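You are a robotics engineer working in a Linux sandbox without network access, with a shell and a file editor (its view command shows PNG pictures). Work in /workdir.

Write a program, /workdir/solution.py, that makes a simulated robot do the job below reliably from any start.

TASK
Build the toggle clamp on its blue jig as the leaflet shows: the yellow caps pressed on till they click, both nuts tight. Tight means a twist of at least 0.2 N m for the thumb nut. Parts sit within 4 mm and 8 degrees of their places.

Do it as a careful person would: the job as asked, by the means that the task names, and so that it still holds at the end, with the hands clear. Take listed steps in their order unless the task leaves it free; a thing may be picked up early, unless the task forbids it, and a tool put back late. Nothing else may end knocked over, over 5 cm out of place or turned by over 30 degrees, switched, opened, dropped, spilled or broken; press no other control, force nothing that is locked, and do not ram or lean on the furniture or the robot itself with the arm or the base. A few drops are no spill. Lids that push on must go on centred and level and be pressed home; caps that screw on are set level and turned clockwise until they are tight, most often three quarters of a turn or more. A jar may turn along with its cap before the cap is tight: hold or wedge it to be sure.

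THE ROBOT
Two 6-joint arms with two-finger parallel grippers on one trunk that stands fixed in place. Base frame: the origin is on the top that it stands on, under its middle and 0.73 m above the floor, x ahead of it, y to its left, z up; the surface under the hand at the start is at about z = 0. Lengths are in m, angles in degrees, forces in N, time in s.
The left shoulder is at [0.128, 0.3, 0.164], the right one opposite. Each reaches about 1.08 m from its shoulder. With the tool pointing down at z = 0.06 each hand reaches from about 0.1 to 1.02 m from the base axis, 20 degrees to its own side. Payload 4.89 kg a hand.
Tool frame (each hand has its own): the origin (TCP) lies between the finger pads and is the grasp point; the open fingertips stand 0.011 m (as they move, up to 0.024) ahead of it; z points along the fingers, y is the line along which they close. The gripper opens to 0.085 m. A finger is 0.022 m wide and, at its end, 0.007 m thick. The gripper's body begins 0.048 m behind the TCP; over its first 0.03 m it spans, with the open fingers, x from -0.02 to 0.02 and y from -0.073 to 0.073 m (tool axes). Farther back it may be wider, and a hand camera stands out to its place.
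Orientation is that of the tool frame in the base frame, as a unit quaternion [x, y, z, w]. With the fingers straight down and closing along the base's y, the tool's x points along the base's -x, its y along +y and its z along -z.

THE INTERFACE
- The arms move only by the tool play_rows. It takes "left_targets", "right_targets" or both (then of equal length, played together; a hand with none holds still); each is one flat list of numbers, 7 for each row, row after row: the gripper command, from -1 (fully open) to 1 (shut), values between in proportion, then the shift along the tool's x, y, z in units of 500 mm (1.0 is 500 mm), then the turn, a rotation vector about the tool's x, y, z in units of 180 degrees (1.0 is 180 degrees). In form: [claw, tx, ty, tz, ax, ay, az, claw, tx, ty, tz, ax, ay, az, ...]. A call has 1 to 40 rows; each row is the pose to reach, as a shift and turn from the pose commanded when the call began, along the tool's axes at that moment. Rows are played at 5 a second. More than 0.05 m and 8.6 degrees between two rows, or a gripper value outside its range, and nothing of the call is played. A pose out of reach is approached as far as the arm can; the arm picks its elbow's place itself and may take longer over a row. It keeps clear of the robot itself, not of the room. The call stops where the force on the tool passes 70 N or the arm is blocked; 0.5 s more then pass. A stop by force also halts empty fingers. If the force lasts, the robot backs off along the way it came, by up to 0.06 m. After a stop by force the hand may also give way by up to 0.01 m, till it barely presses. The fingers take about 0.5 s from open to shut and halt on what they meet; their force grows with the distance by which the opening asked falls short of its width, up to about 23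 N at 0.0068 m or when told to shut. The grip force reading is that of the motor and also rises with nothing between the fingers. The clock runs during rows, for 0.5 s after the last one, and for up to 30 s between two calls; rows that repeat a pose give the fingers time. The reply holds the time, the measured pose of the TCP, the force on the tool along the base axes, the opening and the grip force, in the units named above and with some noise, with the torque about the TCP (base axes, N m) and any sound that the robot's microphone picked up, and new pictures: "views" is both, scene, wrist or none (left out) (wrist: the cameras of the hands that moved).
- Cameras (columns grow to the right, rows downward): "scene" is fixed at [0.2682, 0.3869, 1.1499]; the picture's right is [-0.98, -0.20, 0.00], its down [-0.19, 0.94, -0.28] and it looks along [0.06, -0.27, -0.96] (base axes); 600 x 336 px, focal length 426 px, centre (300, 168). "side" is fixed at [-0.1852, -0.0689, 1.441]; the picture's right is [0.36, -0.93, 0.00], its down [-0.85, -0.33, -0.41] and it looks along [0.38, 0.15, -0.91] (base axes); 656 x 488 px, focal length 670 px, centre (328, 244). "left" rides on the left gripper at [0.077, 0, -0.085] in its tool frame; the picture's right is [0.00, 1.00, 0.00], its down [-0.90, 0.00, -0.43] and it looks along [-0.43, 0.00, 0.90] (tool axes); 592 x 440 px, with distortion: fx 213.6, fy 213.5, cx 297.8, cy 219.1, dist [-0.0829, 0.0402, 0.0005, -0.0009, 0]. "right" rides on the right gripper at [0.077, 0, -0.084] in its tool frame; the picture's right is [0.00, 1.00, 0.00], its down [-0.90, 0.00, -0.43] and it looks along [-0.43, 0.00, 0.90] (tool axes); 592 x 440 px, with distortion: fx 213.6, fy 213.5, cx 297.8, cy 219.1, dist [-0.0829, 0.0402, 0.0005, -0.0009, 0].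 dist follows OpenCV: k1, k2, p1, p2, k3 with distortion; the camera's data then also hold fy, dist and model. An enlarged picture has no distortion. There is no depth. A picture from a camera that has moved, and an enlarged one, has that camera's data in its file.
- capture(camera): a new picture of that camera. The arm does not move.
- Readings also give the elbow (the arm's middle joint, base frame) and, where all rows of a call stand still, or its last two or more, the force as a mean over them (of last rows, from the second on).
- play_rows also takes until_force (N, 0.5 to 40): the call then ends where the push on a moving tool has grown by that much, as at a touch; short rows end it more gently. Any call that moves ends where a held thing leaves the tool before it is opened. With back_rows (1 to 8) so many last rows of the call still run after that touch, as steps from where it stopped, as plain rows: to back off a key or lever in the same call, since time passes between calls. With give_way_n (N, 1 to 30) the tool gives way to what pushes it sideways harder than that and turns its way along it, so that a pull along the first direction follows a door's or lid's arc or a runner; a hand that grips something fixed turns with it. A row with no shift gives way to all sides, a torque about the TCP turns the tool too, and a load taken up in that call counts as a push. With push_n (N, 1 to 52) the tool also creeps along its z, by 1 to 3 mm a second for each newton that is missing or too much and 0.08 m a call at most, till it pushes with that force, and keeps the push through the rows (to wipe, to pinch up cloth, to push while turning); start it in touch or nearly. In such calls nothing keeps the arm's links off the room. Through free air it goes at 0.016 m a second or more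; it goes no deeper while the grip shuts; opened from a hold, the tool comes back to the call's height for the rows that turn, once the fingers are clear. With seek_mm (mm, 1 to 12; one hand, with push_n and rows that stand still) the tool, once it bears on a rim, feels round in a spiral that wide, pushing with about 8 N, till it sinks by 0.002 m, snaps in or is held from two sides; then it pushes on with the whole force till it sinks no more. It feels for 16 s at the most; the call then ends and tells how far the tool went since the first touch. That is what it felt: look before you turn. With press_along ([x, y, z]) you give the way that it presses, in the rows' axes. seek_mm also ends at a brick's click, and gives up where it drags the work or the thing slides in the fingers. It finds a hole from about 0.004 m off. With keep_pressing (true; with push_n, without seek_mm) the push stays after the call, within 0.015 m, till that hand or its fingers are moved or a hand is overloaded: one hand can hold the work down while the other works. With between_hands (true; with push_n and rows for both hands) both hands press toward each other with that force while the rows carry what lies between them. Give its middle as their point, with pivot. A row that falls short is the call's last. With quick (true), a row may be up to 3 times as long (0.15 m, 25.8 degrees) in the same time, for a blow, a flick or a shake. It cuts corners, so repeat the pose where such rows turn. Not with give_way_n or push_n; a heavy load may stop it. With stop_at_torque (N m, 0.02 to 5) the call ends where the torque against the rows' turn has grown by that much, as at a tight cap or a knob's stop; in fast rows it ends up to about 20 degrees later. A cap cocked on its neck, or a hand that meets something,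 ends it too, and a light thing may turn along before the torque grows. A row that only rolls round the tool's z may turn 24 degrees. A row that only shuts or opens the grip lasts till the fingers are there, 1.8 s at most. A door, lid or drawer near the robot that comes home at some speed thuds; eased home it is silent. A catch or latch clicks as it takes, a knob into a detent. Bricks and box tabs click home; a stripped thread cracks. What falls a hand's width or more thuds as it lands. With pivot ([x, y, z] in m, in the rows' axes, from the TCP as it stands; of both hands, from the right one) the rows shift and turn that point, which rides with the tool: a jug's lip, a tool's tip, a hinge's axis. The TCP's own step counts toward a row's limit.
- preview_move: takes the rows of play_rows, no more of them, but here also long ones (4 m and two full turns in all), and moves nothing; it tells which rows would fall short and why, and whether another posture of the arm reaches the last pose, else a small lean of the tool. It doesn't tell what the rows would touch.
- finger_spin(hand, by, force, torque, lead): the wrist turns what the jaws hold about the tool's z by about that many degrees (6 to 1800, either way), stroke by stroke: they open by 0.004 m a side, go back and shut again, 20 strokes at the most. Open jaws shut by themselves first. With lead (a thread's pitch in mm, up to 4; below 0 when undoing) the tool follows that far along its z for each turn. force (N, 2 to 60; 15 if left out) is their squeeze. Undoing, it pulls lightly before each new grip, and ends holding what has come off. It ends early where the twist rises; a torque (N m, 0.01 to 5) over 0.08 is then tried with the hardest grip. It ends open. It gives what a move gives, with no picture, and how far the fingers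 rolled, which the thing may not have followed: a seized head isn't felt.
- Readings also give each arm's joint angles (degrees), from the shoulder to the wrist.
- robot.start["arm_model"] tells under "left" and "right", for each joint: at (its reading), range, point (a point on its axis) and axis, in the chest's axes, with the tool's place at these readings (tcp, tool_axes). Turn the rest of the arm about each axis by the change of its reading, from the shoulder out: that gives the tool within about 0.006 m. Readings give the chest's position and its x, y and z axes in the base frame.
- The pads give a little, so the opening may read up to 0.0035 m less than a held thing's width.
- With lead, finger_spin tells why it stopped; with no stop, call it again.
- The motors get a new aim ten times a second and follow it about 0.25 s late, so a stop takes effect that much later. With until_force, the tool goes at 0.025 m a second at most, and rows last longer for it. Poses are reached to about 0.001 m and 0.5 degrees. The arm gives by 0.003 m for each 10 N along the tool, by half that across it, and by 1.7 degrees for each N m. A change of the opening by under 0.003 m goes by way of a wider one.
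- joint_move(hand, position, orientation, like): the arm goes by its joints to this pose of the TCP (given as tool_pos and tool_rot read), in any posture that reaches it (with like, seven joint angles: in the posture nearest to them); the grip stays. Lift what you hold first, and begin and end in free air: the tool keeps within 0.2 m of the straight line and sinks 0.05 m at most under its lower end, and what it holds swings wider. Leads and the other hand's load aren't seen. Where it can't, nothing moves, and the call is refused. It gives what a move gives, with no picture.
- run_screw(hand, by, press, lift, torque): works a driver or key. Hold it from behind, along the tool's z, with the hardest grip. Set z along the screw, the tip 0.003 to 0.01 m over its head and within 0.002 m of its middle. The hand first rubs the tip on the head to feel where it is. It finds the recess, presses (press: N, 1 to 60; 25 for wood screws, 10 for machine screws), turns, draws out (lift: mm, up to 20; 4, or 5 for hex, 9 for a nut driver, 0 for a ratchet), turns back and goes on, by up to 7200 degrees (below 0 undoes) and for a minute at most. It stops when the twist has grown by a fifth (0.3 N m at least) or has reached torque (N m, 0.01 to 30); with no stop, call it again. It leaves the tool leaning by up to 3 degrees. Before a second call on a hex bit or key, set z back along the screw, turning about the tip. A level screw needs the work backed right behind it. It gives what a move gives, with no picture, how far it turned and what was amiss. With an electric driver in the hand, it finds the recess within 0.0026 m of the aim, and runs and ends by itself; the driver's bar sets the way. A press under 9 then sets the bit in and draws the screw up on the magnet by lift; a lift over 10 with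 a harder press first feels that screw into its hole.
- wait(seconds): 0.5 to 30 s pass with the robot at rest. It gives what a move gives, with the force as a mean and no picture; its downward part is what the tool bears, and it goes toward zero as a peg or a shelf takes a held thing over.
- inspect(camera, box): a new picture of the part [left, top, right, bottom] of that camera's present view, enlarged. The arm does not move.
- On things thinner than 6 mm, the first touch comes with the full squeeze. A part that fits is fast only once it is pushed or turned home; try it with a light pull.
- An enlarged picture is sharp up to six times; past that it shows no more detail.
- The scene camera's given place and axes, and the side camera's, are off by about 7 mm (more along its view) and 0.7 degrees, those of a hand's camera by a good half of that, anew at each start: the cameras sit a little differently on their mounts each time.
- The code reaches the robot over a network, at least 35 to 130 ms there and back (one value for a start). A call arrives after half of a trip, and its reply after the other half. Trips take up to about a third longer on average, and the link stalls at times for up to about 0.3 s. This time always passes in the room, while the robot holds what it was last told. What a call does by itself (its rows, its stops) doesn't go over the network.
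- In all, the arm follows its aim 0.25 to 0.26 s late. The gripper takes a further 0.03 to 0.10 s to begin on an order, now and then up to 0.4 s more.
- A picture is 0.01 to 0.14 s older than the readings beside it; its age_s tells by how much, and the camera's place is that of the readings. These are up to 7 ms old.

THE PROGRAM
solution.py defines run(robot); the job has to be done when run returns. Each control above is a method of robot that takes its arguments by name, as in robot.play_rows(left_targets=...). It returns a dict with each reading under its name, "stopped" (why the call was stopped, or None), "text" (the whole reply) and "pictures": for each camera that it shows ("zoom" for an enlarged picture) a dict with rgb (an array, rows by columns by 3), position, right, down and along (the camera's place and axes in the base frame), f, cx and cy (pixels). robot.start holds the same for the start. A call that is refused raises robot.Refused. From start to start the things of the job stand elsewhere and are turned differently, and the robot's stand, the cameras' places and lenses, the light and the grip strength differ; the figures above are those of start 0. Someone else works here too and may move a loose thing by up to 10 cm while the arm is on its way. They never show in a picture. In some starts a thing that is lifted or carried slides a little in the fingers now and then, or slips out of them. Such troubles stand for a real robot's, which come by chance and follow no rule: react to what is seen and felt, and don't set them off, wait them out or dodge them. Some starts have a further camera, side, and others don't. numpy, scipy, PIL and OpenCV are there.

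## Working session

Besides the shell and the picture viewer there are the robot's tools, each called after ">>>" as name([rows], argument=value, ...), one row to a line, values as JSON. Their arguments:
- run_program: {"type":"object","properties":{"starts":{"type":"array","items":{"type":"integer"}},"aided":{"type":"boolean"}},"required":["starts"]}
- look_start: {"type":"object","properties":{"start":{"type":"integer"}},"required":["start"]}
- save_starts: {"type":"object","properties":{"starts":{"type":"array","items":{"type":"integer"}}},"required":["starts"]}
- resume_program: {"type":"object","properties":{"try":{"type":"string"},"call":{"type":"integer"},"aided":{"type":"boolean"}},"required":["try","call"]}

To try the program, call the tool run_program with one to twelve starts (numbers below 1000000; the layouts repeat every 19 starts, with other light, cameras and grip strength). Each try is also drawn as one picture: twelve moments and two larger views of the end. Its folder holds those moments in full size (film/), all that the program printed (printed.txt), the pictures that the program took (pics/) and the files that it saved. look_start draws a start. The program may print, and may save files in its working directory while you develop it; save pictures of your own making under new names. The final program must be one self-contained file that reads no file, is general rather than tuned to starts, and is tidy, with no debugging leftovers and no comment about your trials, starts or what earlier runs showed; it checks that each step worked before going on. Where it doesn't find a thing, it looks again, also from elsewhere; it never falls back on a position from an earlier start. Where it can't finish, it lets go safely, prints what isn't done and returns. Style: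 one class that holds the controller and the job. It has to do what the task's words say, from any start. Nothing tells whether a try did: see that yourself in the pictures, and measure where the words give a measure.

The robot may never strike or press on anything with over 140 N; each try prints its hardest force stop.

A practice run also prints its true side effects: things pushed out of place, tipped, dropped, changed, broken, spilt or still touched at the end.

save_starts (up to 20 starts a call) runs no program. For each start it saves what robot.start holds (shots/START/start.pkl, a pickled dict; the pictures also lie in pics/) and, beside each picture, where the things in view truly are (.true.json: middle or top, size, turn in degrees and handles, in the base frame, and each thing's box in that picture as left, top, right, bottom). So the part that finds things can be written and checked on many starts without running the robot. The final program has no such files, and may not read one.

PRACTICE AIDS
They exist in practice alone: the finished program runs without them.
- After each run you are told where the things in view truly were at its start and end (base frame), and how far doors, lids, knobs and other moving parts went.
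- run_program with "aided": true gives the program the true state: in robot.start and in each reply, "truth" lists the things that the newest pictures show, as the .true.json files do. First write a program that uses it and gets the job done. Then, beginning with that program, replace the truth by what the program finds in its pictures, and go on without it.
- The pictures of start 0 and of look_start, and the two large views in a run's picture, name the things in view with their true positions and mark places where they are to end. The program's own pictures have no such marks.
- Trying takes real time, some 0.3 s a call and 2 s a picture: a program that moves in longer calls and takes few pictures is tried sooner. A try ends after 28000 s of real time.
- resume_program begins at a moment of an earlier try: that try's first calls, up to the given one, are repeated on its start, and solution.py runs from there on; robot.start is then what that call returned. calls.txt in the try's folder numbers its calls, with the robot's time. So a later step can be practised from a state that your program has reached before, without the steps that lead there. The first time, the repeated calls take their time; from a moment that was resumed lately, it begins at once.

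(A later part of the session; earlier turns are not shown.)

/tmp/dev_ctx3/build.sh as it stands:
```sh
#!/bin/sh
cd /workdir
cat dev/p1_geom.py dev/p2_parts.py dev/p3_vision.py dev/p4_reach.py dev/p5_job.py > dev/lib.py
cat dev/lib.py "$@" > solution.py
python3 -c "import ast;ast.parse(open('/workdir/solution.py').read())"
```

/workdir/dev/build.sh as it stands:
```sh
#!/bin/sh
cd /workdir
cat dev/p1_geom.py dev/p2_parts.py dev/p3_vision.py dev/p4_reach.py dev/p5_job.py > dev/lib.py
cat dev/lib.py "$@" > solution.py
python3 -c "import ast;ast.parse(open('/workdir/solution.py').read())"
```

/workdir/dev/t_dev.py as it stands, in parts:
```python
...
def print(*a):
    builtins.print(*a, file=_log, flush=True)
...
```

```bash
cd /workdir; dev/build.sh dev/t_final.py; awk 'length>120' solution.py | wc -l; grep -n -i "start [0-9]\|trial\|run 0\|debug\|TODO\|truth\|pickle\|open(" solution.py; python3 - <<'E'
import ast,re,collections
src=open('/workdir/solution.py').read(); t=ast.parse(src)
words=collections.Counter(re.findall(r'\w+',src))
for n in ast.walk(t):
    if isinstance(n,(ast.FunctionDef,ast.ClassDef)) and words[n.name]<2: print('unused def',n.name)
    if isinstance(n,ast.FunctionDef):
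        st={x.id for x in ast.walk(n) if isinstance(x,ast.Name) and isinstance(x.ctx,ast.Store)}|{a.arg for a in n.args.args}
        ld={x.id for x in ast.walk(n) if isinstance(x,ast.Name) and isinstance(x.ctx,ast.Load)}
        u=st-ld-{'_','self'}
        if u: print(n.name,u)
for n in t.body:
    if isinstance(n,ast.Assign):
        for x in ast.walk(n):
            if isinstance(x,ast.Name) and isinstance(x.ctx,ast.Store) and words[x.id]<2: print('unused const',x.id)
    if isinstance(n,(ast.Import,ast.ImportFrom)):
        for a in n.names:
            if words[(a.asname or a.name)]<2: print('unused import',a.name)
E
sed -n 1,30p solution.py; sed -n 715,908p solution.py; tail -5 solution.py
```

```text
0
unused def __init__
"""Builds the toggle clamp on its jig.

The hand cameras find the jig and the loose parts by matching models of their shapes to the pictures. Each part is
then gripped, measured in the hand, lowered over its pins by feel and checked in its seat, in the leaflet's order.
Lengths are in mm, angles in degrees, forces in N, and poses are 4x4 matrices.
"""
import functools
import itertools
import re
from types import SimpleNamespace as Record

import cv2
import numpy as np
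from scipy.spatial import cKDTree
from scipy.spatial.distance import cdist
from scipy.spatial.transform import Rotation

X, Y, Z = np.eye(3)


# ---------------------------------------------------------------- poses

def shift(x=0.0, y=0.0, z=0.0):
    pose = np.eye(4)
    pose[:3, 3] = x, y, z
    return pose


def turn(vector, about=(0, 0, 0)):
    """The turn by a rotation vector round a point."""
        if not founds:
            break
        strayed = np.r_[apply(first, jig.centre) - pivot, rotation_vector(first @ inverse(pose)),
                        -mount[:3, 3], -rotation_vector(mount)]
        step = solve_robustly(np.vstack(rows), founds, prior, prior @ strayed)
        pose = shift(*step[:3]) @ turn(step[3:6], pivot) @ pose
        mount = mount @ shift(*step[6:9]) @ turn(step[9:])
        for view in views:
            view.camera = view.nominal @ mount
    return pose, mount


# ---------------------------------------------------------------- reaching

DETOUR, LAST_RESORT = 14, 120  # the costs of laying a part down to grip it anew, and of a rough pinch
MOST_LEAN = 68


def arm_figures(model, chest):
    """The lengths of an arm, from the robot's own description of it."""
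    points, axes = 1000 * (np.array(model["point"]) + chest), np.array(model["axis"])
    tcp = 1000 * (np.array(model["tcp"]) + chest)

    def span(a, b):
        return length(np.cross(points[b] - points[a], axes[1]))
    offset = (points[5] - points[0]) @ axes[1]
    return Record(base=points[0], side=np.sign(offset), offset=abs(offset), upper=span(1, 3), fore=span(3, 4),
                  wrist=abs((points[6] - points[5]) @ axes[5]), hand=abs((tcp - points[5]) @ axes[6]))


def posture(arm, tool):
    """The arm's elbow-up posture for a tool pose, or None where there is none."""
    wrist = tool[:3, 3] - arm.hand * tool[:3, 2]
    radius = length((wrist - arm.base)[:2])
    if radius < arm.offset + 25:
        return None
    bearing = heading(wrist - arm.base) - arm.side * np.degrees(np.arcsin(arm.offset / radius))
    ahead = np.array([np.cos(np.radians(bearing)), np.sin(np.radians(bearing)), 0])
    aside = np.array([-ahead[1], ahead[0], 0])
    link = np.cross(tool[:3, 2], aside)
    if length(link) < 0.35:
        return None
    link = unit(link)
    out, up = (wrist - arm.wrist * link - arm.base) @ np.array([ahead, Z]).T
    bend = np.arccos(np.clip((out ** 2 + up ** 2 - arm.upper ** 2 - arm.fore ** 2) / (2 * arm.upper * arm.fore), -1, 1))
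    if not 12 < np.degrees(bend) < 160:
        return None
    lean = np.arctan2(out, up) - np.arctan2(arm.fore * np.sin(bend), arm.upper + arm.fore * np.cos(bend))
    roll = np.degrees(np.arctan2(np.cross(-link, tool[:3, 0]) @ tool[:3, 2], -link @ tool[:3, 0]))
    return Record(bearing=bearing, roll=roll, wrist=wrist, link=link, inward=arm.side * aside,
                  elbow=arm.base + arm.upper * (np.sin(lean) * ahead + np.cos(lean) * Z),
                  knuckle=arm.base + out * ahead + up * Z)


def spheres(*capsules):
    """Rows of centre and radius that fill the capsules, each given as start, end, radius and number of spheres."""
    counts = [capsule[3] for capsule in capsules]
    starts, ends = (np.repeat([(*capsule[end], capsule[2]) for capsule in capsules], counts, axis=0) for end in (0, 1))
    shares = np.array([[index / max(1, count - 1)] for count in counts for index in range(count)])
    return starts + (ends - starts) * shares


def arm_spheres(arm, tool, joints):
    """The arm as three sets of spheres: base to elbow, the forearm, and the wrist with the hand."""
    base, inward, elbow, knuckle = arm.base, joints.inward, joints.elbow, joints.knuckle
    inner = spheres((base - 140 * Z, base - 110 * Z, 74, 2), (base - 70 * Z, base + 15 * Z, 62, 4),
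                    (base, base + 150 * inward, 62, 6), (base + 138 * inward, elbow + 138 * inward, 56, 13),
                    (elbow + 150 * inward, elbow, 62, 5))
    middle = spheres((elbow + 7 * inward, knuckle + 7 * inward, 48, 12), (knuckle, knuckle + 145 * inward, 46, 5))
    fixtures = apply(tool, [(0, 0, -85), (0, -50, -55), (0, 50, -55), (55, 0, -100), (82, 0, -90), (-48, 0, -85)])
    outer = spheres((knuckle + arm.offset * inward, joints.wrist + 20 * joints.link, 44, 4),
                    (joints.wrist - 15 * tool[:3, 2], fixtures[0], 42, 7), (fixtures[1], fixtures[2], 24, 4),
                    (fixtures[3], fixtures[4], 22, 2), (fixtures[5], fixtures[5], 26, 1),
                    (tool[:3, 3], tool[:3, 3], 24, 1))
    return inner, middle, outer


def gap(first, second):
    return float((cdist(first[:, :3], second[:, :3]) - first[:, 3:] - second[:, 3]).min())


def straight(start, end, step):
    """Poses along a straight line, at most a step and 7 degrees apart, the start left out."""
    way, spin = end[:3, 3] - start[:3, 3], rotation_vector(end @ inverse(start))
    count = max(1, int(np.ceil(max(length(way) / step, length(spin) / 7))))
    return [shift(*(way * share)) @ turn(spin * share, start[:3, 3]) @ start
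            for share in np.arange(1, count + 1) / count]


def sweep(arm, start, end):
    """Poses along an arc round the arm's base, with the hand turning the way that its last joint allows."""
    first, last = posture(arm, start), posture(arm, end)
    if first is None or last is None:
        return straight(start, end, 40)
    yaw = wrap(last.bearing - first.bearing) - (last.roll - first.roll)
    rest = rotation_vector(inverse(start) @ turn(-yaw * Z) @ end)
    a, b = start[:3, 3] - arm.base, end[:3, 3] - arm.base
    swing = wrap(heading(b) - heading(a))
    b = apply(turn(-swing * Z), b)
    distance = length(b - a) + np.radians(abs(swing)) * max(length(a[:2]), length(b[:2]))
    count = max(1, int(np.ceil(max(distance / 44, (abs(yaw) + length(rest)) / 8))))
    return [placed_at(turn(yaw * share * Z) @ start @ turn(rest * share),
                      arm.base + apply(turn(swing * share * Z), a + (b - a) * share))
            for share in np.arange(1, count + 1) / count]


def hand_down(point, yaw=0.0, pitch=0.0):
    """The tool pointing down at a point; at yaw 0 its camera looks ahead, and pitch turns the camera downward."""
    return shift(*point) @ turn(yaw * Z) @ turn((180 + pitch) * Y)


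def facing(tool):
    """The yaw of a tool that points down."""
    return heading(-tool[:3, 0])


def hand_boxes(width, opening):
    """Half of a hand that shuts from an opening to a width, as boxes: from x, to x, from y, to y and up to z."""
    tip, half = tip_reach(width), opening / 2
    return [(-11, 11, width / 2, half + 7, tip), (-8, 8, width / 2, half + 13.5, tip - 6),
            (-20, 20, 0, max(half + 31, 62), tip - 38), (-75, 104, 0, 30, -66), (-46, 46, 0, 46, -72)]


def hand_gap(points, width, opening):
    """The least distance from points in the tool frame to the hand, 6 at the most."""
    x, y, z = points[points[:, 2] < 30].T
    y = np.abs(y)
    return min(functools.reduce(np.maximum, (x0 - x, x - x1, y0 - y, y - y1, z - end)).min(initial=6)
               for x0, x1, y0, y1, end in hand_boxes(width, opening))


def alike(part, pose):
    """The poses in which the part looks the same."""
    return pose @ part.symmetries


def apart(part, first, second):
    """How far the part has to move at most from one pose to the other."""
    if part.period == 0:
        axis = part.centre + part.radius * np.array([Z, -Z])
        return np.linalg.norm(apply(first, axis) - apply(second, axis), axis=1).max()
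    points = part.points[::20]
    return min(np.linalg.norm(apply(first, points) - apply(pose, points), axis=1).max() for pose in alike(part, second))


def holds(part):
    """The ways to hold a part, the best first: its pose in the tool frame, and whether it can be fitted like that."""
    ways = []
    for (rank, grip), flip, pitch, slide, shy in itertools.product(
            enumerate(part.grips), (0, 180) if part.period else (0,), range(-180, 180, 15), (0, 7, -7), (0, 2, 3.5, 6)):
        tool = grip.frame @ turn(flip * Z) @ turn(pitch * Y) @ shift(slide, 0, grip.depth - shy - tip_reach(grip.width))
        fits = grip.fits and (pitch == slide == 0 if part.name == "nut" else abs(pitch) <= 30)
        cost = min(rank, 3) + flip / 120 + (abs(pitch) / 4 if fits else DETOUR) + abs(slide) / 2.5 + shy ** 2 / 1.5
        if shy <= grip.depth:
            ways.append(Record(held=inverse(tool), width=grip.width, fits=fits, cost=cost))
    return sorted(ways, key=lambda way: way.cost)


def rough_holds(part, pose):
    """Ways to pinch a part from above however it lies, for when none of its proper grips has room."""
    points, ways = apply(pose, part.points), []
    spots = [points.mean(0), *thinned(points, int(part.radius / 5))]
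    for spot, yaw, pitch, depth in itertools.product(spots, range(0, 360, 15), (0, 25, -25, -50), (12, 9, 5)):
        tool = hand_down(spot, yaw, pitch)
        x, y, z = apply(inverse(tool), points).T
        tip = z[np.abs(x) < 11].min() + depth
        between = y[(np.abs(x) < 12) & (z < tip + 1)]
        width = np.ptp(between)
        if 4 < width < 60:
            held = shift(0, -between.min() - width / 2, tip_reach(width) - tip) @ inverse(tool) @ pose
            cost = LAST_RESORT + width + 3 * (12 - depth) + length(spot - spots[0]) / 3
            ways.append(Record(held=held, width=width, fits=False, cost=cost))
    return sorted(ways, key=lambda way: way.cost)


def set_upright(part, way):
    """The pose over level ground at which a part held this way is best let go to end upright, and its cost."""
    tool = inverse(way.held)
    hand = apply(tool, [(x, y, end) for x0, x1, _, y1, end in hand_boxes(way.width, way.width + 12)
                        for x in (x0, x1) for y in (y1, -y1)])
    slant, axis = angle_between(-tool[:3, 2], Z), unit(np.cross(Z, tool[:3, 2]))
    choices = []
    for tilt in np.linspace(max(0, slant - MOST_LEAN + 1), slant, 12):
        pose = turn(tilt * axis) @ shift(*-part.centre)
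        bottom = (part.points @ pose[2, :3]).min()
        fall = max(0, bottom + 1.5 - (hand @ pose[2, :3]).min())
        cost = (tilt / 15) ** 2 + (slant - tilt) / 15 + fall * (0.5 + 2 * ramp(tilt, 45, 75))
        choices.append((shift(z=fall - bottom - pose[2, 3]) @ pose, cost))
    return min(choices, key=lambda choice: choice[1])


# ---------------------------------------------------------------- the job

SIDES = {"left": 1, "right": -1}
            print(f"The clamp is built: both caps clicked, and the nuts are tight at {twists} N m.")


def run(robot):
    ClampBuilder(robot).run()
```

```bash
cd /workdir; cp solution.py tmp/final_039.py
```

```text
(no output)
```

>>> run_program(starts=[148,150,151,155,156,162])

```text
start 148: the program ran to its end; ended at 1132 s after 470 calls; force stops 0; side effects: none; picture: runs/039_start148/film.png
truly, at the start (base frame, m): clamp foot middle [0.233, 0.364, 0.03], turned 6.0 degrees; clamp arm middle [0.3, 0.225, 0.025], turned -8.0 degrees; short link middle [0.521, 0.039, 0.025], turned 96.0 degrees; clamp handle middle [0.383, -0.282, 0.017], turned -165.0 degrees; cover strap middle [0.177, -0.251, 0.008], turned 50.0 degrees; pivot cap middle [0.215, -0.007, 0.016], turned 1.0 degrees; pivot cap middle [0.544, -0.104, 0.008], turned -92.0 degrees; thumb nut middle [0.337, -0.378, 0.017], turned 96.0 degrees; thumb nut middle [0.229, -0.369, 0.017], turned -1.0 degrees; toggle clamp leaflet middle [0.645, 0.31, 0.133], turned -90.0 degrees; clamp jig middle [0.351, -0.03, 0.025], turned -90.0 degrees; toggle clamp kit board middle [0.373, -0.03, 0.006], turned -90.0 degrees
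truly, at the end (base frame, m): clamp foot middle [0.299, -0.038, 0.047], turned -91.0 degrees; clamp arm middle [0.35, 0.037, 0.045], turned -90.0 degrees; short link middle [0.334, -0.069, 0.045], turned -90.0 degrees; clamp handle middle [0.387, -0.085, 0.047], turned -91.0 degrees; cover strap middle [0.313, -0.038, 0.05], turned -91.0 degrees; pivot cap middle [0.343, -0.022, 0.059], turned -6.0 degrees; pivot cap middle [0.355, -0.063, 0.059], turned 7.0 degrees; thumb nut middle [0.314, 0.0, 0.066], turned 118.0 degrees; thumb nut middle [0.313, -0.075, 0.066], turned 3.0 degrees
The handle left the fingers and has to be picked up again.
The left nut left the fingers and has to be picked up again.
The clamp is built: both caps clicked, and the nuts are tight at 0.35 and 0.32 N m.

start 150: the program ran to its end; ended at 770 s after 361 calls; force stops 0; side effects: none; picture: runs/039_start150/film.png
truly, at the start (base frame, m): clamp foot middle [0.292, 0.246, 0.032], turned 0.0 degrees; clamp arm middle [0.533, -0.015, 0.025], turned 116.0 degrees; short link middle [0.17, -0.019, 0.015], turned -122.0 degrees; clamp handle middle [0.505, -0.303, 0.017], turned 103.0 degrees; cover strap middle [0.175, -0.208, 0.008], turned 89.0 degrees; pivot cap middle [0.244, -0.197, 0.016], turned 61.0 degrees; pivot cap middle [0.506, -0.147, 0.016], turned 128.0 degrees; thumb nut middle [0.187, -0.365, 0.007], turned 3.0 degrees; thumb nut middle [0.319, -0.27, 0.017], turned 159.0 degrees; toggle clamp leaflet middle [0.645, 0.31, 0.133], turned -90.0 degrees; toggle clamp kit board middle [0.373, -0.03, 0.006], turned -90.0 degrees; clamp jig middle [0.351, -0.03, 0.025], turned -90.0 degrees
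truly, at the end (base frame, m): clamp foot middle [0.299, -0.038, 0.047], turned -90.0 degrees; clamp arm middle [0.35, 0.037, 0.045], turned -90.0 degrees; short link middle [0.334, -0.069, 0.045], turned -90.0 degrees; clamp handle middle [0.388, -0.084, 0.047], turned -90.0 degrees; cover strap middle [0.313, -0.038, 0.05], turned -90.0 degrees; pivot cap middle [0.355, -0.062, 0.059], turned 78.0 degrees; pivot cap middle [0.343, -0.022, 0.059], turned 134.0 degrees; thumb nut middle [0.313, -0.075, 0.066], turned -11.0 degrees; thumb nut middle [0.314, 0.0, 0.066], turned 131.0 degrees
The clamp is built: both caps clicked, and the nuts are tight at 0.38 and 0.38 N m.

start 151: the program ran to its end; ended at 755 s after 354 calls; force stops 0; side effects: none; picture: runs/039_start151/film.png
truly, at the start (base frame, m): clamp foot middle [0.227, 0.316, 0.032], turned 116.0 degrees; clamp arm middle [0.365, 0.204, 0.025], turned -60.0 degrees; short link middle [0.164, 0.029, 0.015], turned -118.0 degrees; clamp handle middle [0.481, -0.294, 0.017], turned -90.0 degrees; cover strap middle [0.237, -0.409, 0.014], turned -76.0 degrees; pivot cap middle [0.288, -0.279, 0.016], turned -140.0 degrees; pivot cap middle [0.23, -0.209, 0.016], turned 23.0 degrees; thumb nut middle [0.237, -0.283, 0.017], turned -54.0 degrees; thumb nut middle [0.186, -0.166, 0.007], turned -15.0 degrees; toggle clamp kit board middle [0.373, -0.03, 0.006], turned -90.0 degrees; clamp jig middle [0.351, -0.03, 0.025], turned -90.0 degrees; toggle clamp leaflet middle [0.645, 0.31, 0.133], turned -90.0 degrees
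truly, at the end (base frame, m): clamp foot middle [0.298, -0.037, 0.047], turned -90.0 degrees; clamp arm middle [0.35, 0.037, 0.045], turned -90.0 degrees; short link middle [0.334, -0.068, 0.045], turned -90.0 degrees; clamp handle middle [0.387, -0.084, 0.047], turned -90.0 degrees; cover strap middle [0.313, -0.037, 0.05], turned -91.0 degrees; pivot cap middle [0.343, -0.022, 0.059], turned -111.0 degrees; pivot cap middle [0.355, -0.062, 0.059], turned 23.0 degrees; thumb nut middle [0.313, 0.0, 0.066], turned -46.0 degrees; thumb nut middle [0.313, -0.075, 0.066], turned -10.0 degrees
The clamp is built: both caps clicked, and the nuts are tight at 0.37 and 0.38 N m.

start 155: the program ran to its end; ended at 800 s after 369 calls; force stops 0; side effects: none; picture: runs/039_start155/film.png
truly, at the start (base frame, m): clamp foot middle [0.231, 0.335, 0.032], turned -152.0 degrees; clamp arm middle [0.386, 0.23, 0.025], turned -168.0 degrees; short link middle [0.337, 0.33, 0.025], turned 119.0 degrees; clamp handle middle [0.489, -0.26, 0.017], turned -130.0 degrees; cover strap middle [0.468, -0.085, 0.014], turned 14.0 degrees; pivot cap middle [0.22, -0.243, 0.016], turned 60.0 degrees; pivot cap middle [0.322, -0.32, 0.016], turned -23.0 degrees; thumb nut middle [0.187, -0.143, 0.017], turned 156.0 degrees; thumb nut middle [0.233, -0.333, 0.017], turned -104.0 degrees; toggle clamp leaflet middle [0.6, 0.359, 0.133], turned -89.0 degrees; toggle clamp kit board middle [0.323, 0.02, 0.006], turned -90.0 degrees; clamp jig middle [0.3, 0.02, 0.025], turned -90.0 degrees
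truly, at the end (base frame, m): clamp foot middle [0.248, 0.013, 0.047], turned -90.0 degrees; clamp arm middle [0.3, 0.087, 0.045], turned -90.0 degrees; short link middle [0.284, -0.018, 0.045], turned -91.0 degrees; clamp handle middle [0.338, -0.034, 0.047], turned -90.0 degrees; cover strap middle [0.263, 0.013, 0.05], turned 89.0 degrees; pivot cap middle [0.293, 0.028, 0.059], turned 79.0 degrees; pivot cap middle [0.305, -0.012, 0.059], turned -12.0 degrees; thumb nut middle [0.263, 0.05, 0.066], turned 133.0 degrees; thumb nut middle [0.263, -0.025, 0.066], turned -115.0 degrees
The clamp is built: both caps clicked, and the nuts are tight at 0.38 and 0.41 N m.

start 156: the program ran to its end; ended at 1115 s after 446 calls; force stops 0; side effects: none; picture: runs/039_start156/film.png
truly, at the start (base frame, m): clamp foot middle [0.306, 0.233, 0.032], turned 63.0 degrees; clamp arm middle [0.443, 0.284, 0.025], turned -121.0 degrees; short link middle [0.182, 0.235, 0.015], turned -47.0 degrees; clamp handle middle [0.572, -0.321, 0.012], turned -154.0 degrees; cover strap middle [0.172, -0.168, 0.008], turned 57.0 degrees; pivot cap middle [0.493, -0.107, 0.016], turned 8.0 degrees; pivot cap middle [0.157, -0.002, 0.006], turned 16.0 degrees; thumb nut middle [0.177, -0.059, 0.007], turned 17.0 degrees; thumb nut middle [0.224, -0.282, 0.017], turned 101.0 degrees; toggle clamp leaflet middle [0.645, 0.31, 0.133], turned -90.0 degrees
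truly, at the end (base frame, m): clamp foot middle [0.299, -0.037, 0.047], turned -91.0 degrees; clamp arm middle [0.35, 0.037, 0.045], turned -90.0 degrees; short link middle [0.334, -0.069, 0.045], turned -90.0 degrees; clamp handle middle [0.387, -0.084, 0.047], turned -90.0 degrees; cover strap middle [0.313, -0.038, 0.05], turned 89.0 degrees; pivot cap middle [0.355, -0.062, 0.059], turned 2.0 degrees; pivot cap middle [0.344, -0.022, 0.059], turned 0.0 degrees; thumb nut middle [0.313, -0.075, 0.066], turned -28.0 degrees; thumb nut middle [0.314, 0.0, 0.066], turned 92.0 degrees
The clamp is built: both caps clicked, and the nuts are tight at 0.26 and 0.28 N m.

start 162: the program ran to its end; ended at 806 s after 338 calls; force stops 0; side effects: none; picture: runs/039_start162/film.png
truly, at the start (base frame, m): clamp foot middle [0.202, 0.266, 0.032], turned 121.0 degrees; clamp arm middle [0.413, 0.263, 0.025], turned 117.0 degrees; short link middle [0.151, -0.022, 0.023], turned 64.0 degrees; clamp handle middle [0.501, 0.047, 0.014], turned -47.0 degrees; cover strap middle [0.391, -0.306, 0.018], turned 164.0 degrees; pivot cap middle [0.249, -0.369, 0.006], turned 84.0 degrees; pivot cap middle [0.386, -0.206, 0.016], turned 92.0 degrees; thumb nut middle [0.222, -0.326, 0.017], turned -80.0 degrees; thumb nut middle [0.399, -0.148, 0.017], turned -88.0 degrees; toggle clamp leaflet middle [0.595, 0.36, 0.133], turned -90.0 degrees; toggle clamp kit board middle [0.323, 0.02, 0.006], turned -90.0 degrees; clamp jig middle [0.3, 0.02, 0.025], turned -90.0 degrees
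truly, at the end (base frame, m): clamp foot middle [0.249, 0.012, 0.047], turned -90.0 degrees; clamp arm middle [0.3, 0.087, 0.045], turned -90.0 degrees; short link middle [0.284, -0.019, 0.045], turned -90.0 degrees; clamp handle middle [0.337, -0.035, 0.047], turned -91.0 degrees; cover strap middle [0.263, 0.012, 0.05], turned -90.0 degrees; pivot cap middle [0.305, -0.013, 0.059], turned 112.0 degrees; pivot cap middle [0.293, 0.028, 0.059], turned 122.0 degrees; thumb nut middle [0.263, -0.026, 0.066], turned -74.0 degrees; thumb nut middle [0.263, 0.049, 0.066], turned -117.0 degrees
The clamp is built: both caps clicked, and the nuts are tight at 0.49 and 0.36 N m.
```

View /workdir/runs/039_start156/film.png

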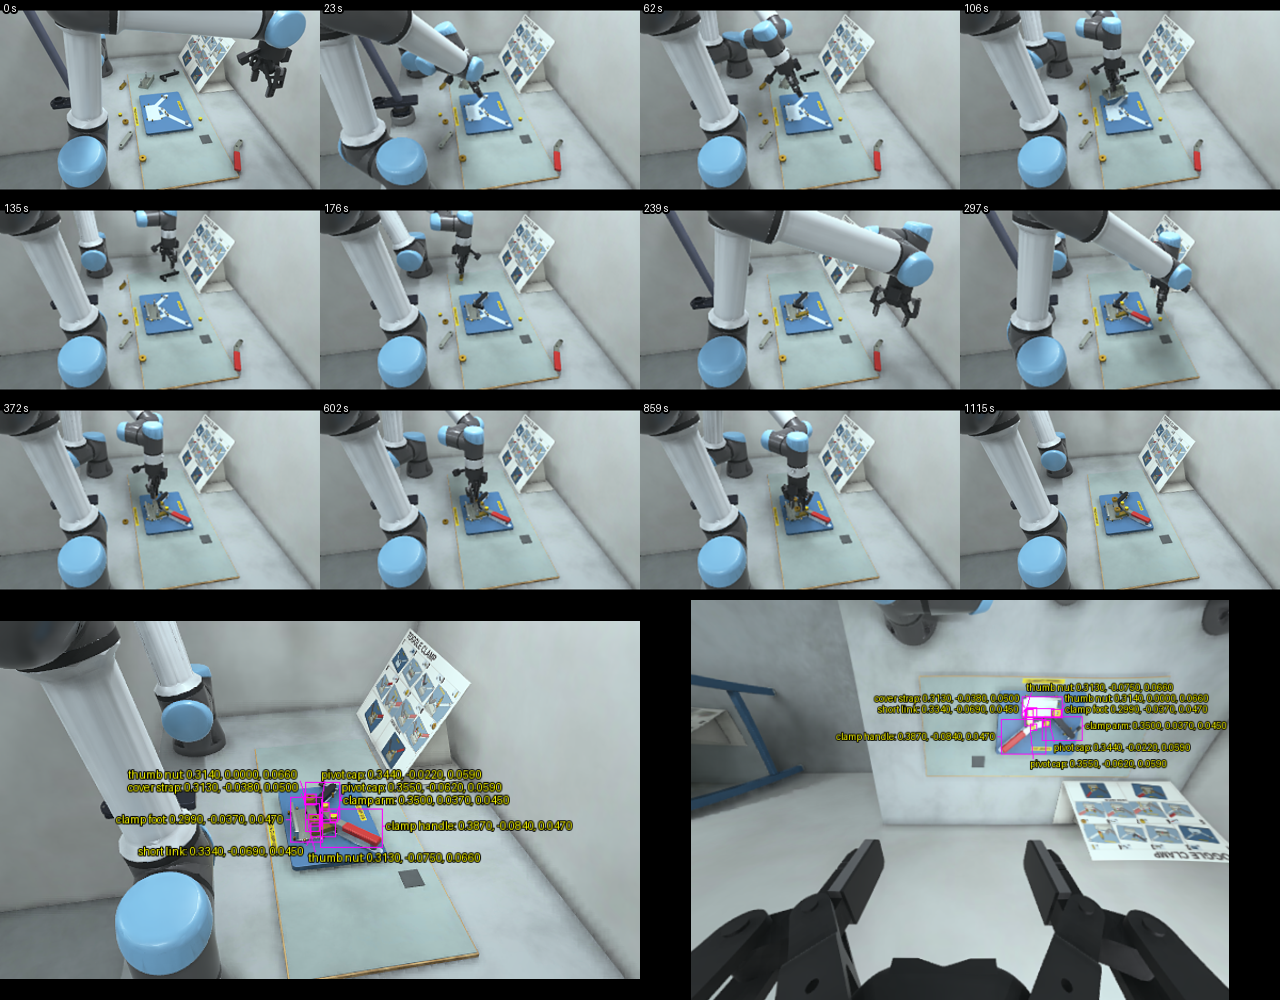

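View /workdir/runs/039_start148/film.png

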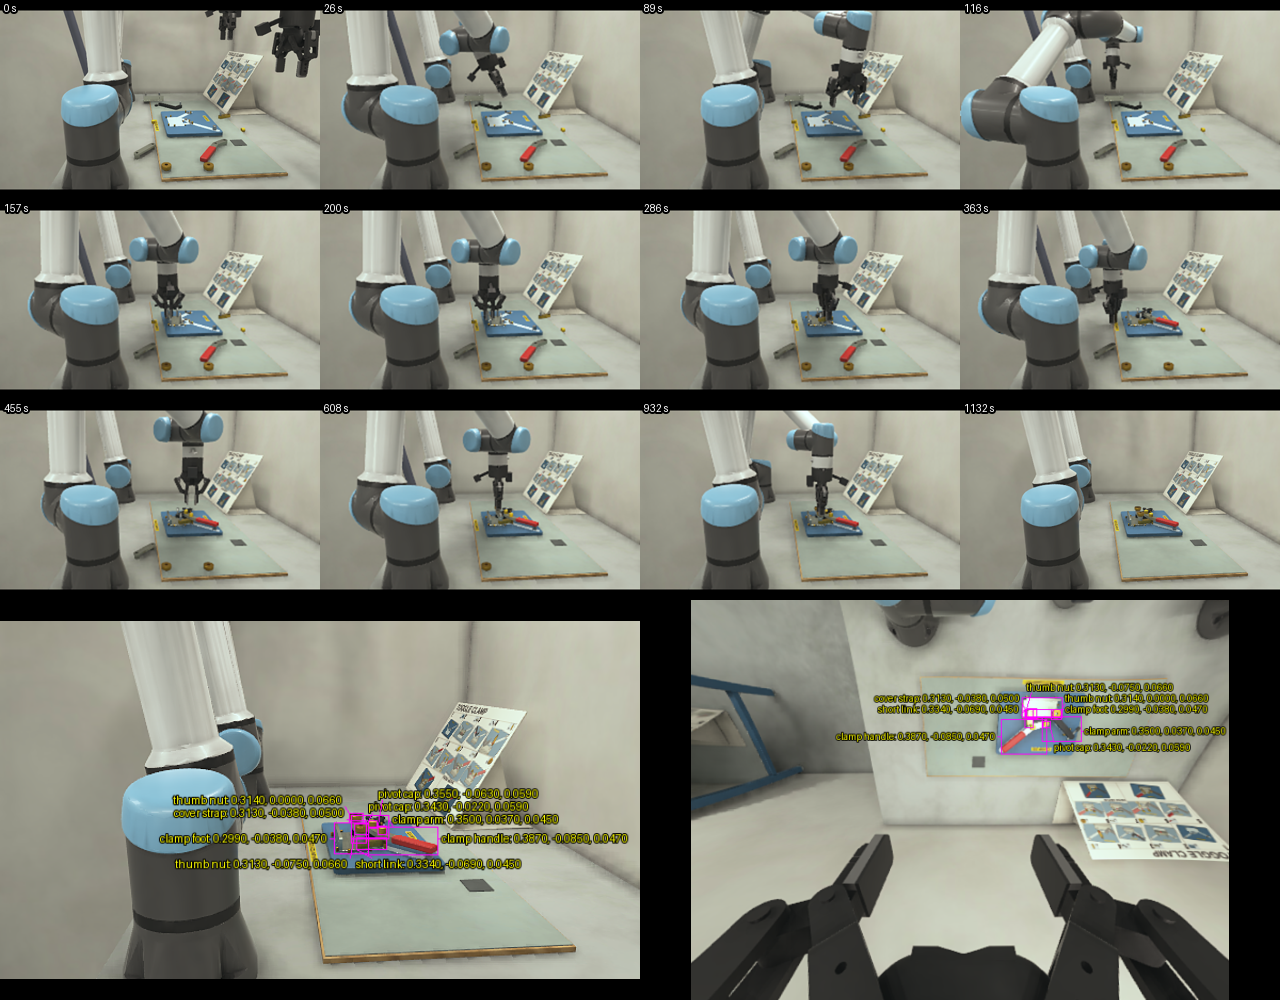

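```bash
cd /workdir; for s in 148 150 151 155 156 162; do echo == $s; awk '{print $0}' runs/039_start$s/calls.txt | grep -c finger_spin; done; head -5 runs/039_start156/calls.txt; grep -n finger_spin runs/039_start156/calls.txt | cut -c1-160
```

```text
== 148
9
== 150
7
== 151
6
== 155
7
== 156
10
== 162
7
1 0.1 s preview_move
2 2.3 s play_rows
3 2.3 s preview_move
4 5.5 s play_rows
5 5.5 s inspect
244:244 401.9 s finger_spin
247:247 461.0 s finger_spin
250:250 519.4 s finger_spin
271:271 602.5 s finger_spin
292:292 679.4 s finger_spin
372:372 800.0 s finger_spin
375:375 859.0 s finger_spin
378:378 926.2 s finger_spin
399:399 1011.1 s finger_spin
420:420 1088.5 s finger_spin
```

>>> run_program(starts=[164,166,167,168,171,177])

```text
start 164: the program ran to its end; ended at 1192 s after 511 calls; force stops 0; side effects: none; picture: runs/040_start164/film.png
truly, at the start (base frame, m): clamp foot middle [0.286, 0.189, 0.032], turned -51.0 degrees; clamp arm middle [0.417, 0.209, 0.025], turned -87.0 degrees; short link middle [0.18, 0.177, 0.015], turned 51.0 degrees; clamp handle middle [0.519, -0.428, 0.017], turned 41.0 degrees; cover strap middle [0.319, -0.406, 0.018], turned -59.0 degrees; pivot cap middle [0.155, -0.135, 0.006], turned 28.0 degrees; pivot cap middle [0.195, -0.37, 0.008], turned 91.0 degrees; thumb nut middle [0.372, -0.282, 0.017], turned -60.0 degrees; thumb nut middle [0.199, -0.311, 0.007], turned 175.0 degrees; clamp jig middle [0.351, -0.08, 0.025], turned -90.0 degrees; toggle clamp kit board middle [0.373, -0.08, 0.006], turned -90.0 degrees
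truly, at the end (base frame, m): clamp foot middle [0.299, -0.088, 0.047], turned -91.0 degrees; clamp arm middle [0.35, -0.013, 0.045], turned -90.0 degrees; short link middle [0.334, -0.119, 0.045], turned -90.0 degrees; clamp handle middle [0.387, -0.135, 0.047], turned -91.0 degrees; cover strap middle [0.313, -0.088, 0.05], turned 89.0 degrees; pivot cap middle [0.344, -0.072, 0.059], turned 21.0 degrees; pivot cap middle [0.355, -0.113, 0.059], turned -86.0 degrees; thumb nut middle [0.314, -0.051, 0.066], turned -90.0 degrees; thumb nut middle [0.313, -0.125, 0.066], turned 158.0 degrees
The clamp is built: both caps clicked, and the nuts are tight at 0.31 and 0.27 N m.

start 166: the program ran to its end; ended at 1051 s after 450 calls; force stops 0; side effects: none; picture: runs/040_start166/film.png
truly, at the start (base frame, m): clamp foot middle [0.267, 0.305, 0.032], turned 88.0 degrees; clamp arm middle [0.436, 0.216, 0.025], turned -1.0 degrees; short link middle [0.179, 0.236, 0.015], turned 151.0 degrees; clamp handle middle [0.465, -0.376, 0.017], turned 68.0 degrees; cover strap middle [0.54, -0.008, 0.014], turned -155.0 degrees; pivot cap middle [0.219, -0.151, 0.016], turned -117.0 degrees; pivot cap middle [0.303, -0.325, 0.016], turned -175.0 degrees; thumb nut middle [0.189, -0.262, 0.007], turned -53.0 degrees; thumb nut middle [0.197, -0.351, 0.007], turned 129.0 degrees; toggle clamp leaflet middle [0.645, 0.31, 0.133], turned -90.0 degrees; clamp jig middle [0.35, -0.03, 0.025], turned -90.0 degrees; toggle clamp kit board middle [0.373, -0.03, 0.006], turned -90.0 degrees
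truly, at the end (base frame, m): clamp foot middle [0.299, -0.037, 0.047], turned -91.0 degrees; clamp arm middle [0.35, 0.037, 0.045], turned -90.0 degrees; short link middle [0.334, -0.069, 0.045], turned -91.0 degrees; clamp handle middle [0.387, -0.084, 0.047], turned -90.0 degrees; cover strap middle [0.313, -0.038, 0.05], turned -91.0 degrees; pivot cap middle [0.355, -0.062, 0.059], turned -87.0 degrees; pivot cap middle [0.344, -0.022, 0.059], turned -161.0 degrees; thumb nut middle [0.313, -0.075, 0.066], turned -89.0 degrees; thumb nut middle [0.314, 0.0, 0.066], turned 137.0 degrees
The clamp is built: both caps clicked, and the nuts are tight at 0.29 and 0.35 N m.

start 167: the program ran to its end; ended at 967 s after 444 calls; force stops 0; side effects: none; picture: runs/040_start167/film.png
truly, at the start (base frame, m): clamp foot middle [0.233, 0.364, 0.03], turned 6.0 degrees; clamp arm middle [0.3, 0.225, 0.025], turned -8.0 degrees; short link middle [0.521, 0.039, 0.025], turned 96.0 degrees; clamp handle middle [0.383, -0.282, 0.017], turned -165.0 degrees; cover strap middle [0.177, -0.251, 0.008], turned 50.0 degrees; pivot cap middle [0.544, -0.104, 0.008], turned -92.0 degrees; thumb nut middle [0.337, -0.378, 0.017], turned 96.0 degrees; thumb nut middle [0.229, -0.369, 0.017], turned -1.0 degrees; toggle clamp leaflet middle [0.645, 0.31, 0.133], turned -90.0 degrees; toggle clamp kit board middle [0.373, -0.03, 0.006], turned -90.0 degrees; clamp jig middle [0.351, -0.03, 0.025], turned -90.0 degrees
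truly, at the end (base frame, m): clamp foot middle [0.298, -0.037, 0.047], turned -90.0 degrees; clamp arm middle [0.35, 0.037, 0.045], turned -90.0 degrees; short link middle [0.334, -0.068, 0.045], turned -90.0 degrees; clamp handle middle [0.388, -0.083, 0.047], turned -89.0 degrees; cover strap middle [0.313, -0.037, 0.05], turned -91.0 degrees; pivot cap middle [0.343, -0.022, 0.059], turned -3.0 degrees; pivot cap middle [0.355, -0.062, 0.059], turned 28.0 degrees; thumb nut middle [0.313, 0.0, 0.066], turned 137.0 degrees; thumb nut middle [0.313, -0.075, 0.066], turned 7.0 degrees
The strap left the fingers and has to be picked up again.
The strap left the fingers and has to be picked up again.
The clamp is built: both caps clicked, and the nuts are tight at 0.36 and 0.37 N m.

start 168: the program ran to its end; ended at 1292 s after 540 calls; force stops 0; side effects: none; picture: runs/040_start168/film.png
truly, at the start (base frame, m): clamp foot middle [0.215, 0.349, 0.032], turned 13.0 degrees; clamp arm middle [0.424, 0.347, 0.025], turned -96.0 degrees; short link middle [0.334, 0.362, 0.023], turned -6.0 degrees; clamp handle middle [0.481, -0.382, 0.017], turned 139.0 degrees; cover strap middle [0.294, -0.395, 0.014], turned -139.0 degrees; pivot cap middle [0.082, -0.175, 0.006], turned 66.0 degrees; pivot cap middle [0.579, -0.057, 0.006], turned 44.0 degrees; thumb nut middle [0.203, -0.336, 0.009], turned 38.0 degrees; thumb nut middle [0.184, -0.262, 0.007], turned -54.0 degrees; toggle clamp leaflet middle [0.645, 0.31, 0.133], turned -90.0 degrees; clamp jig middle [0.351, -0.03, 0.025], turned -90.0 degrees; toggle clamp kit board middle [0.373, -0.03, 0.006], turned -90.0 degrees
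truly, at the end (base frame, m): clamp foot middle [0.299, -0.037, 0.047], turned -91.0 degrees; clamp arm middle [0.35, 0.037, 0.045], turned -90.0 degrees; short link middle [0.334, -0.069, 0.045], turned -91.0 degrees; clamp handle middle [0.387, -0.085, 0.047], turned -91.0 degrees; cover strap middle [0.313, -0.038, 0.05], turned 89.0 degrees; pivot cap middle [0.344, -0.022, 0.059], turned 77.0 degrees; pivot cap middle [0.354, -0.062, 0.059], turned 44.0 degrees; thumb nut middle [0.313, -0.075, 0.066], turned 13.0 degrees; thumb nut middle [0.314, 0.0, 0.066], turned -65.0 degrees
The clamp is built: both caps clicked, and the nuts are tight at 0.34 and 0.32 N m.

start 171: the program ran to its end; ended at 742 s after 367 calls; force stops 0; side effects: none; picture: runs/040_start171/film.png
truly, at the start (base frame, m): clamp foot middle [0.297, 0.333, 0.032], turned -127.0 degrees; clamp arm middle [0.548, 0.133, 0.023], turned 4.0 degrees; short link middle [0.186, 0.391, 0.015], turned -58.0 degrees; clamp handle middle [0.425, -0.276, 0.017], turned 178.0 degrees; cover strap middle [0.553, 0.015, 0.014], turned -134.0 degrees; pivot cap middle [0.22, 0.167, 0.016], turned -20.0 degrees; pivot cap middle [0.169, 0.097, 0.006], turned 34.0 degrees; thumb nut middle [0.235, -0.194, 0.017], turned -79.0 degrees; thumb nut middle [0.42, -0.169, 0.017], turned 70.0 degrees; toggle clamp leaflet middle [0.649, 0.43, 0.133], turned -91.0 degrees; clamp jig middle [0.35, 0.07, 0.025], turned -90.0 degrees; toggle clamp kit board middle [0.373, 0.07, 0.006], turned -90.0 degrees
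truly, at the end (base frame, m): clamp foot middle [0.298, 0.062, 0.047], turned -90.0 degrees; clamp arm middle [0.35, 0.137, 0.045], turned -90.0 degrees; short link middle [0.334, 0.031, 0.045], turned -90.0 degrees; clamp handle middle [0.387, 0.016, 0.047], turned -90.0 degrees; cover strap middle [0.313, 0.062, 0.05], turned -90.0 degrees; pivot cap middle [0.354, 0.038, 0.059], turned -23.0 degrees; pivot cap middle [0.343, 0.078, 0.059], turned 33.0 degrees; thumb nut middle [0.313, 0.025, 0.066], turned -80.0 degrees; thumb nut middle [0.313, 0.1, 0.066], turned 49.0 degrees
The foot left the fingers and has to be picked up again.
The clamp is built: both caps clicked, and the nuts are tight at 0.41 and 0.38 N m.

start 177: the program ran to its end; ended at 710 s after 310 calls; force stops 0; side effects: none; picture: runs/040_start177/film.png
truly, at the start (base frame, m): clamp foot middle [0.179, 0.306, 0.028], turned 114.0 degrees; clamp arm middle [0.387, 0.391, 0.025], turned 97.0 degrees; short link middle [0.168, 0.047, 0.015], turned -86.0 degrees; clamp handle middle [0.481, -0.211, 0.017], turned -42.0 degrees; cover strap middle [0.186, -0.143, 0.008], turned 82.0 degrees; pivot cap middle [0.333, -0.294, 0.016], turned -6.0 degrees; pivot cap middle [0.083, -0.152, 0.006], turned -111.0 degrees; thumb nut middle [0.308, -0.229, 0.017], turned 104.0 degrees; thumb nut middle [0.283, -0.29, 0.017], turned -138.0 degrees; clamp jig middle [0.35, 0.07, 0.025], turned -90.0 degrees; toggle clamp kit board middle [0.373, 0.07, 0.006], turned -90.0 degrees; toggle clamp leaflet middle [0.645, 0.41, 0.133], turned -90.0 degrees
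truly, at the end (base frame, m): clamp foot middle [0.298, 0.062, 0.047], turned -90.0 degrees; clamp arm middle [0.349, 0.137, 0.045], turned -90.0 degrees; short link middle [0.334, 0.031, 0.045], turned -90.0 degrees; clamp handle middle [0.387, 0.016, 0.047], turned -89.0 degrees; cover strap middle [0.312, 0.062, 0.05], turned -90.0 degrees; pivot cap middle [0.354, 0.038, 0.059], turned 47.0 degrees; pivot cap middle [0.343, 0.078, 0.059], turned -115.0 degrees; thumb nut middle [0.312, 0.1, 0.066], turned 110.0 degrees; thumb nut middle [0.312, 0.025, 0.066], turned -110.0 degrees
The clamp is built: both caps clicked, and the nuts are tight at 0.36 and 0.40 N m.
```

```bash
cd /workdir; cmp solution.py tmp/final_039.py && echo same; for s in 164 166 167 168 171 177; do echo == $s; grep finger_spin runs/040_start$s/calls.txt | awk '{printf "%s(%s) ",$1,$2}'; echo; ls runs/040_start$s/pics | grep -c png; done; cat tmp/sheet.py
```

```text
same
== 164
321(471.7) 324(531.4) 327(591.8) 330(644.0) 351(728.8) 372(821.7) 435(921.0) 438(980.5) 441(1039.7) 462(1085.1) 483(1165.4) 
77
== 166
280(430.6) 283(492.1) 286(553.3) 307(643.0) 328(712.6) 395(819.9) 398(879.5) 401(938.8) 422(1021.9) 
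71
== 167
377(645.6) 380(705.0) 383(764.0) 420(828.5) 423(888.5) 426(948.4) 
87
== 168
343(488.8) 346(548.6) 349(606.4) 352(673.7) 373(759.4) 394(843.4) 461(951.9) 464(1011.5) 467(1071.0) 470(1139.2) 491(1198.3) 512(1265.7) 
78
== 171
295(403.2) 298(463.2) 301(521.5) 335(584.0) 338(643.4) 341(704.7) 344(718.1) 
69
== 177
239(389.2) 242(448.3) 245(508.3) 280(566.7) 283(625.8) 286(684.6) 
61
import sys, glob, os, cv2, numpy as np
def sheet(folder, first, last, out, w=256, cols=6):
    calls=[l.split() for l in open(folder+'/calls.txt')]
    ins=[(int(c[0]),float(c[1])) for c in calls if c[3]=='inspect']
    pics=sorted(p for p in glob.glob(folder+'/pics/*.png') if not os.path.basename(p).startswith('000_'))
    tiles=[]
    for (n,t),p in zip(ins,pics):
        if first<=n<=last:
            im=cv2.imread(p); im=cv2.resize(im,(w,int(w*440/592)),interpolation=cv2.INTER_AREA)
            cv2.putText(im,f"{n} {t:.0f}s",(3,14),0,0.5,(0,0,255),2); tiles.append(im)
    while len(tiles)%cols: tiles.append(tiles[0]*0)
    cv2.imwrite(out,np.vstack([np.hstack(tiles[i:i+cols]) for i in range(0,len(tiles),cols)]))
sheet(sys.argv[1],int(sys.argv[2]),int(sys.argv[3]),sys.argv[4],*map(int,sys.argv[5:]))
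```

View /workdir/runs/040_start168/film.png

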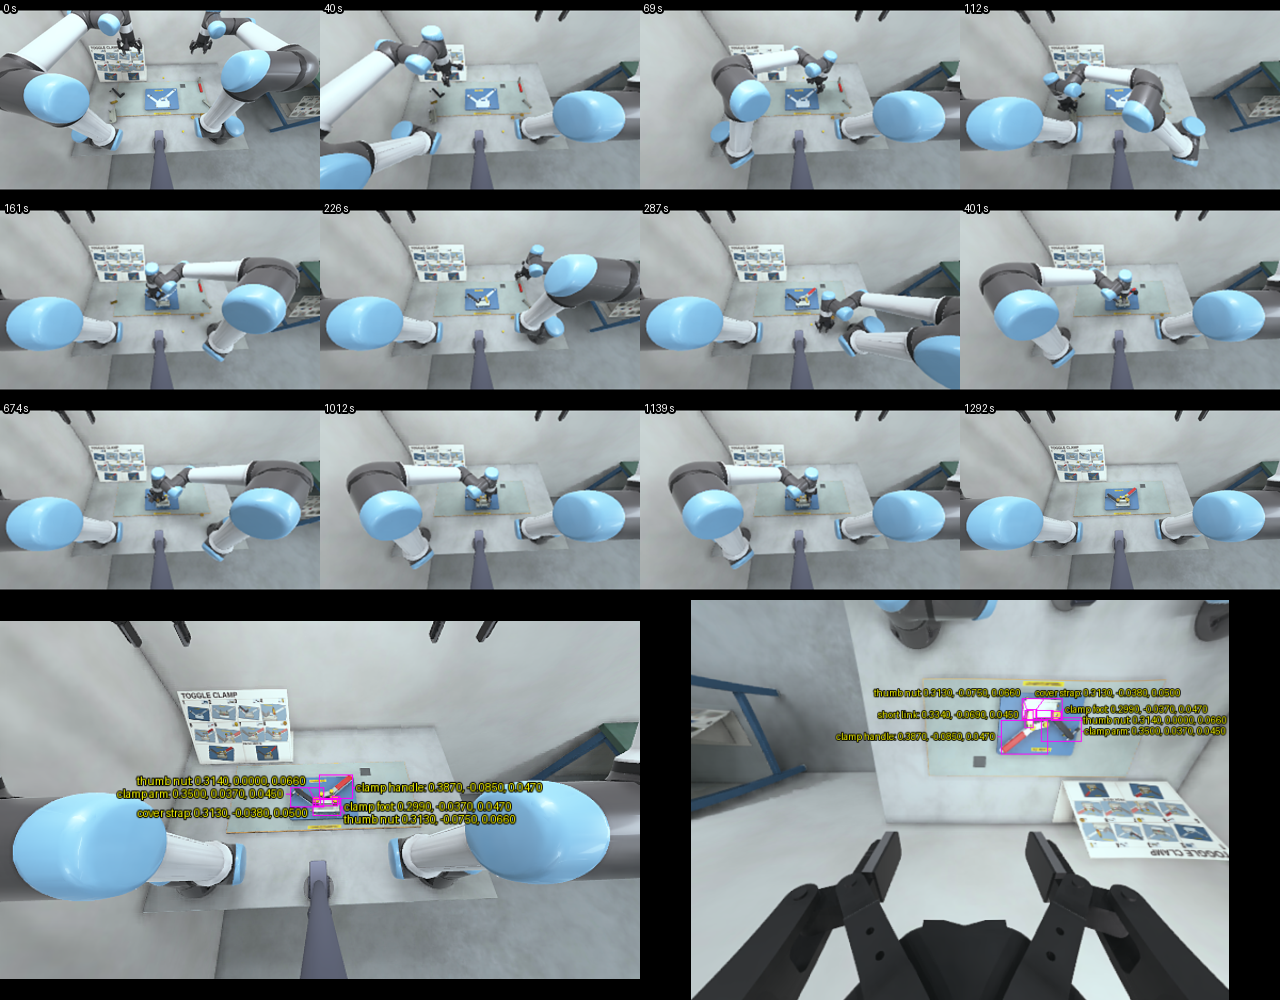

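```bash
cd /workdir; python - <<'E'
import glob,cv2,numpy as np
t=[]
for f in sorted(glob.glob('runs/039_start*')+glob.glob('runs/040_start*')):
    p=sorted(glob.glob(f+'/pics/*.png'))[-1]; im=cv2.resize(cv2.imread(p),(355,264),interpolation=cv2.INTER_AREA); cv2.putText(im,f[-3:],(4,18),0,0.6,(0,0,255),2); t.append(im)
cv2.imwrite('tmp/last12.png',np.vstack([np.hstack(t[i:i+4]) for i in range(0,12,4)]))
E
python tmp/sheet.py runs/040_start167 190 376 tmp/s167.png 200 7; python tmp/sheet.py runs/040_start164 140 320 tmp/s164.png 200 7;  python tmp/sheet.py runs/040_start168 140 460 tmp/s168.png 200 7
```

```text
(no output)
```

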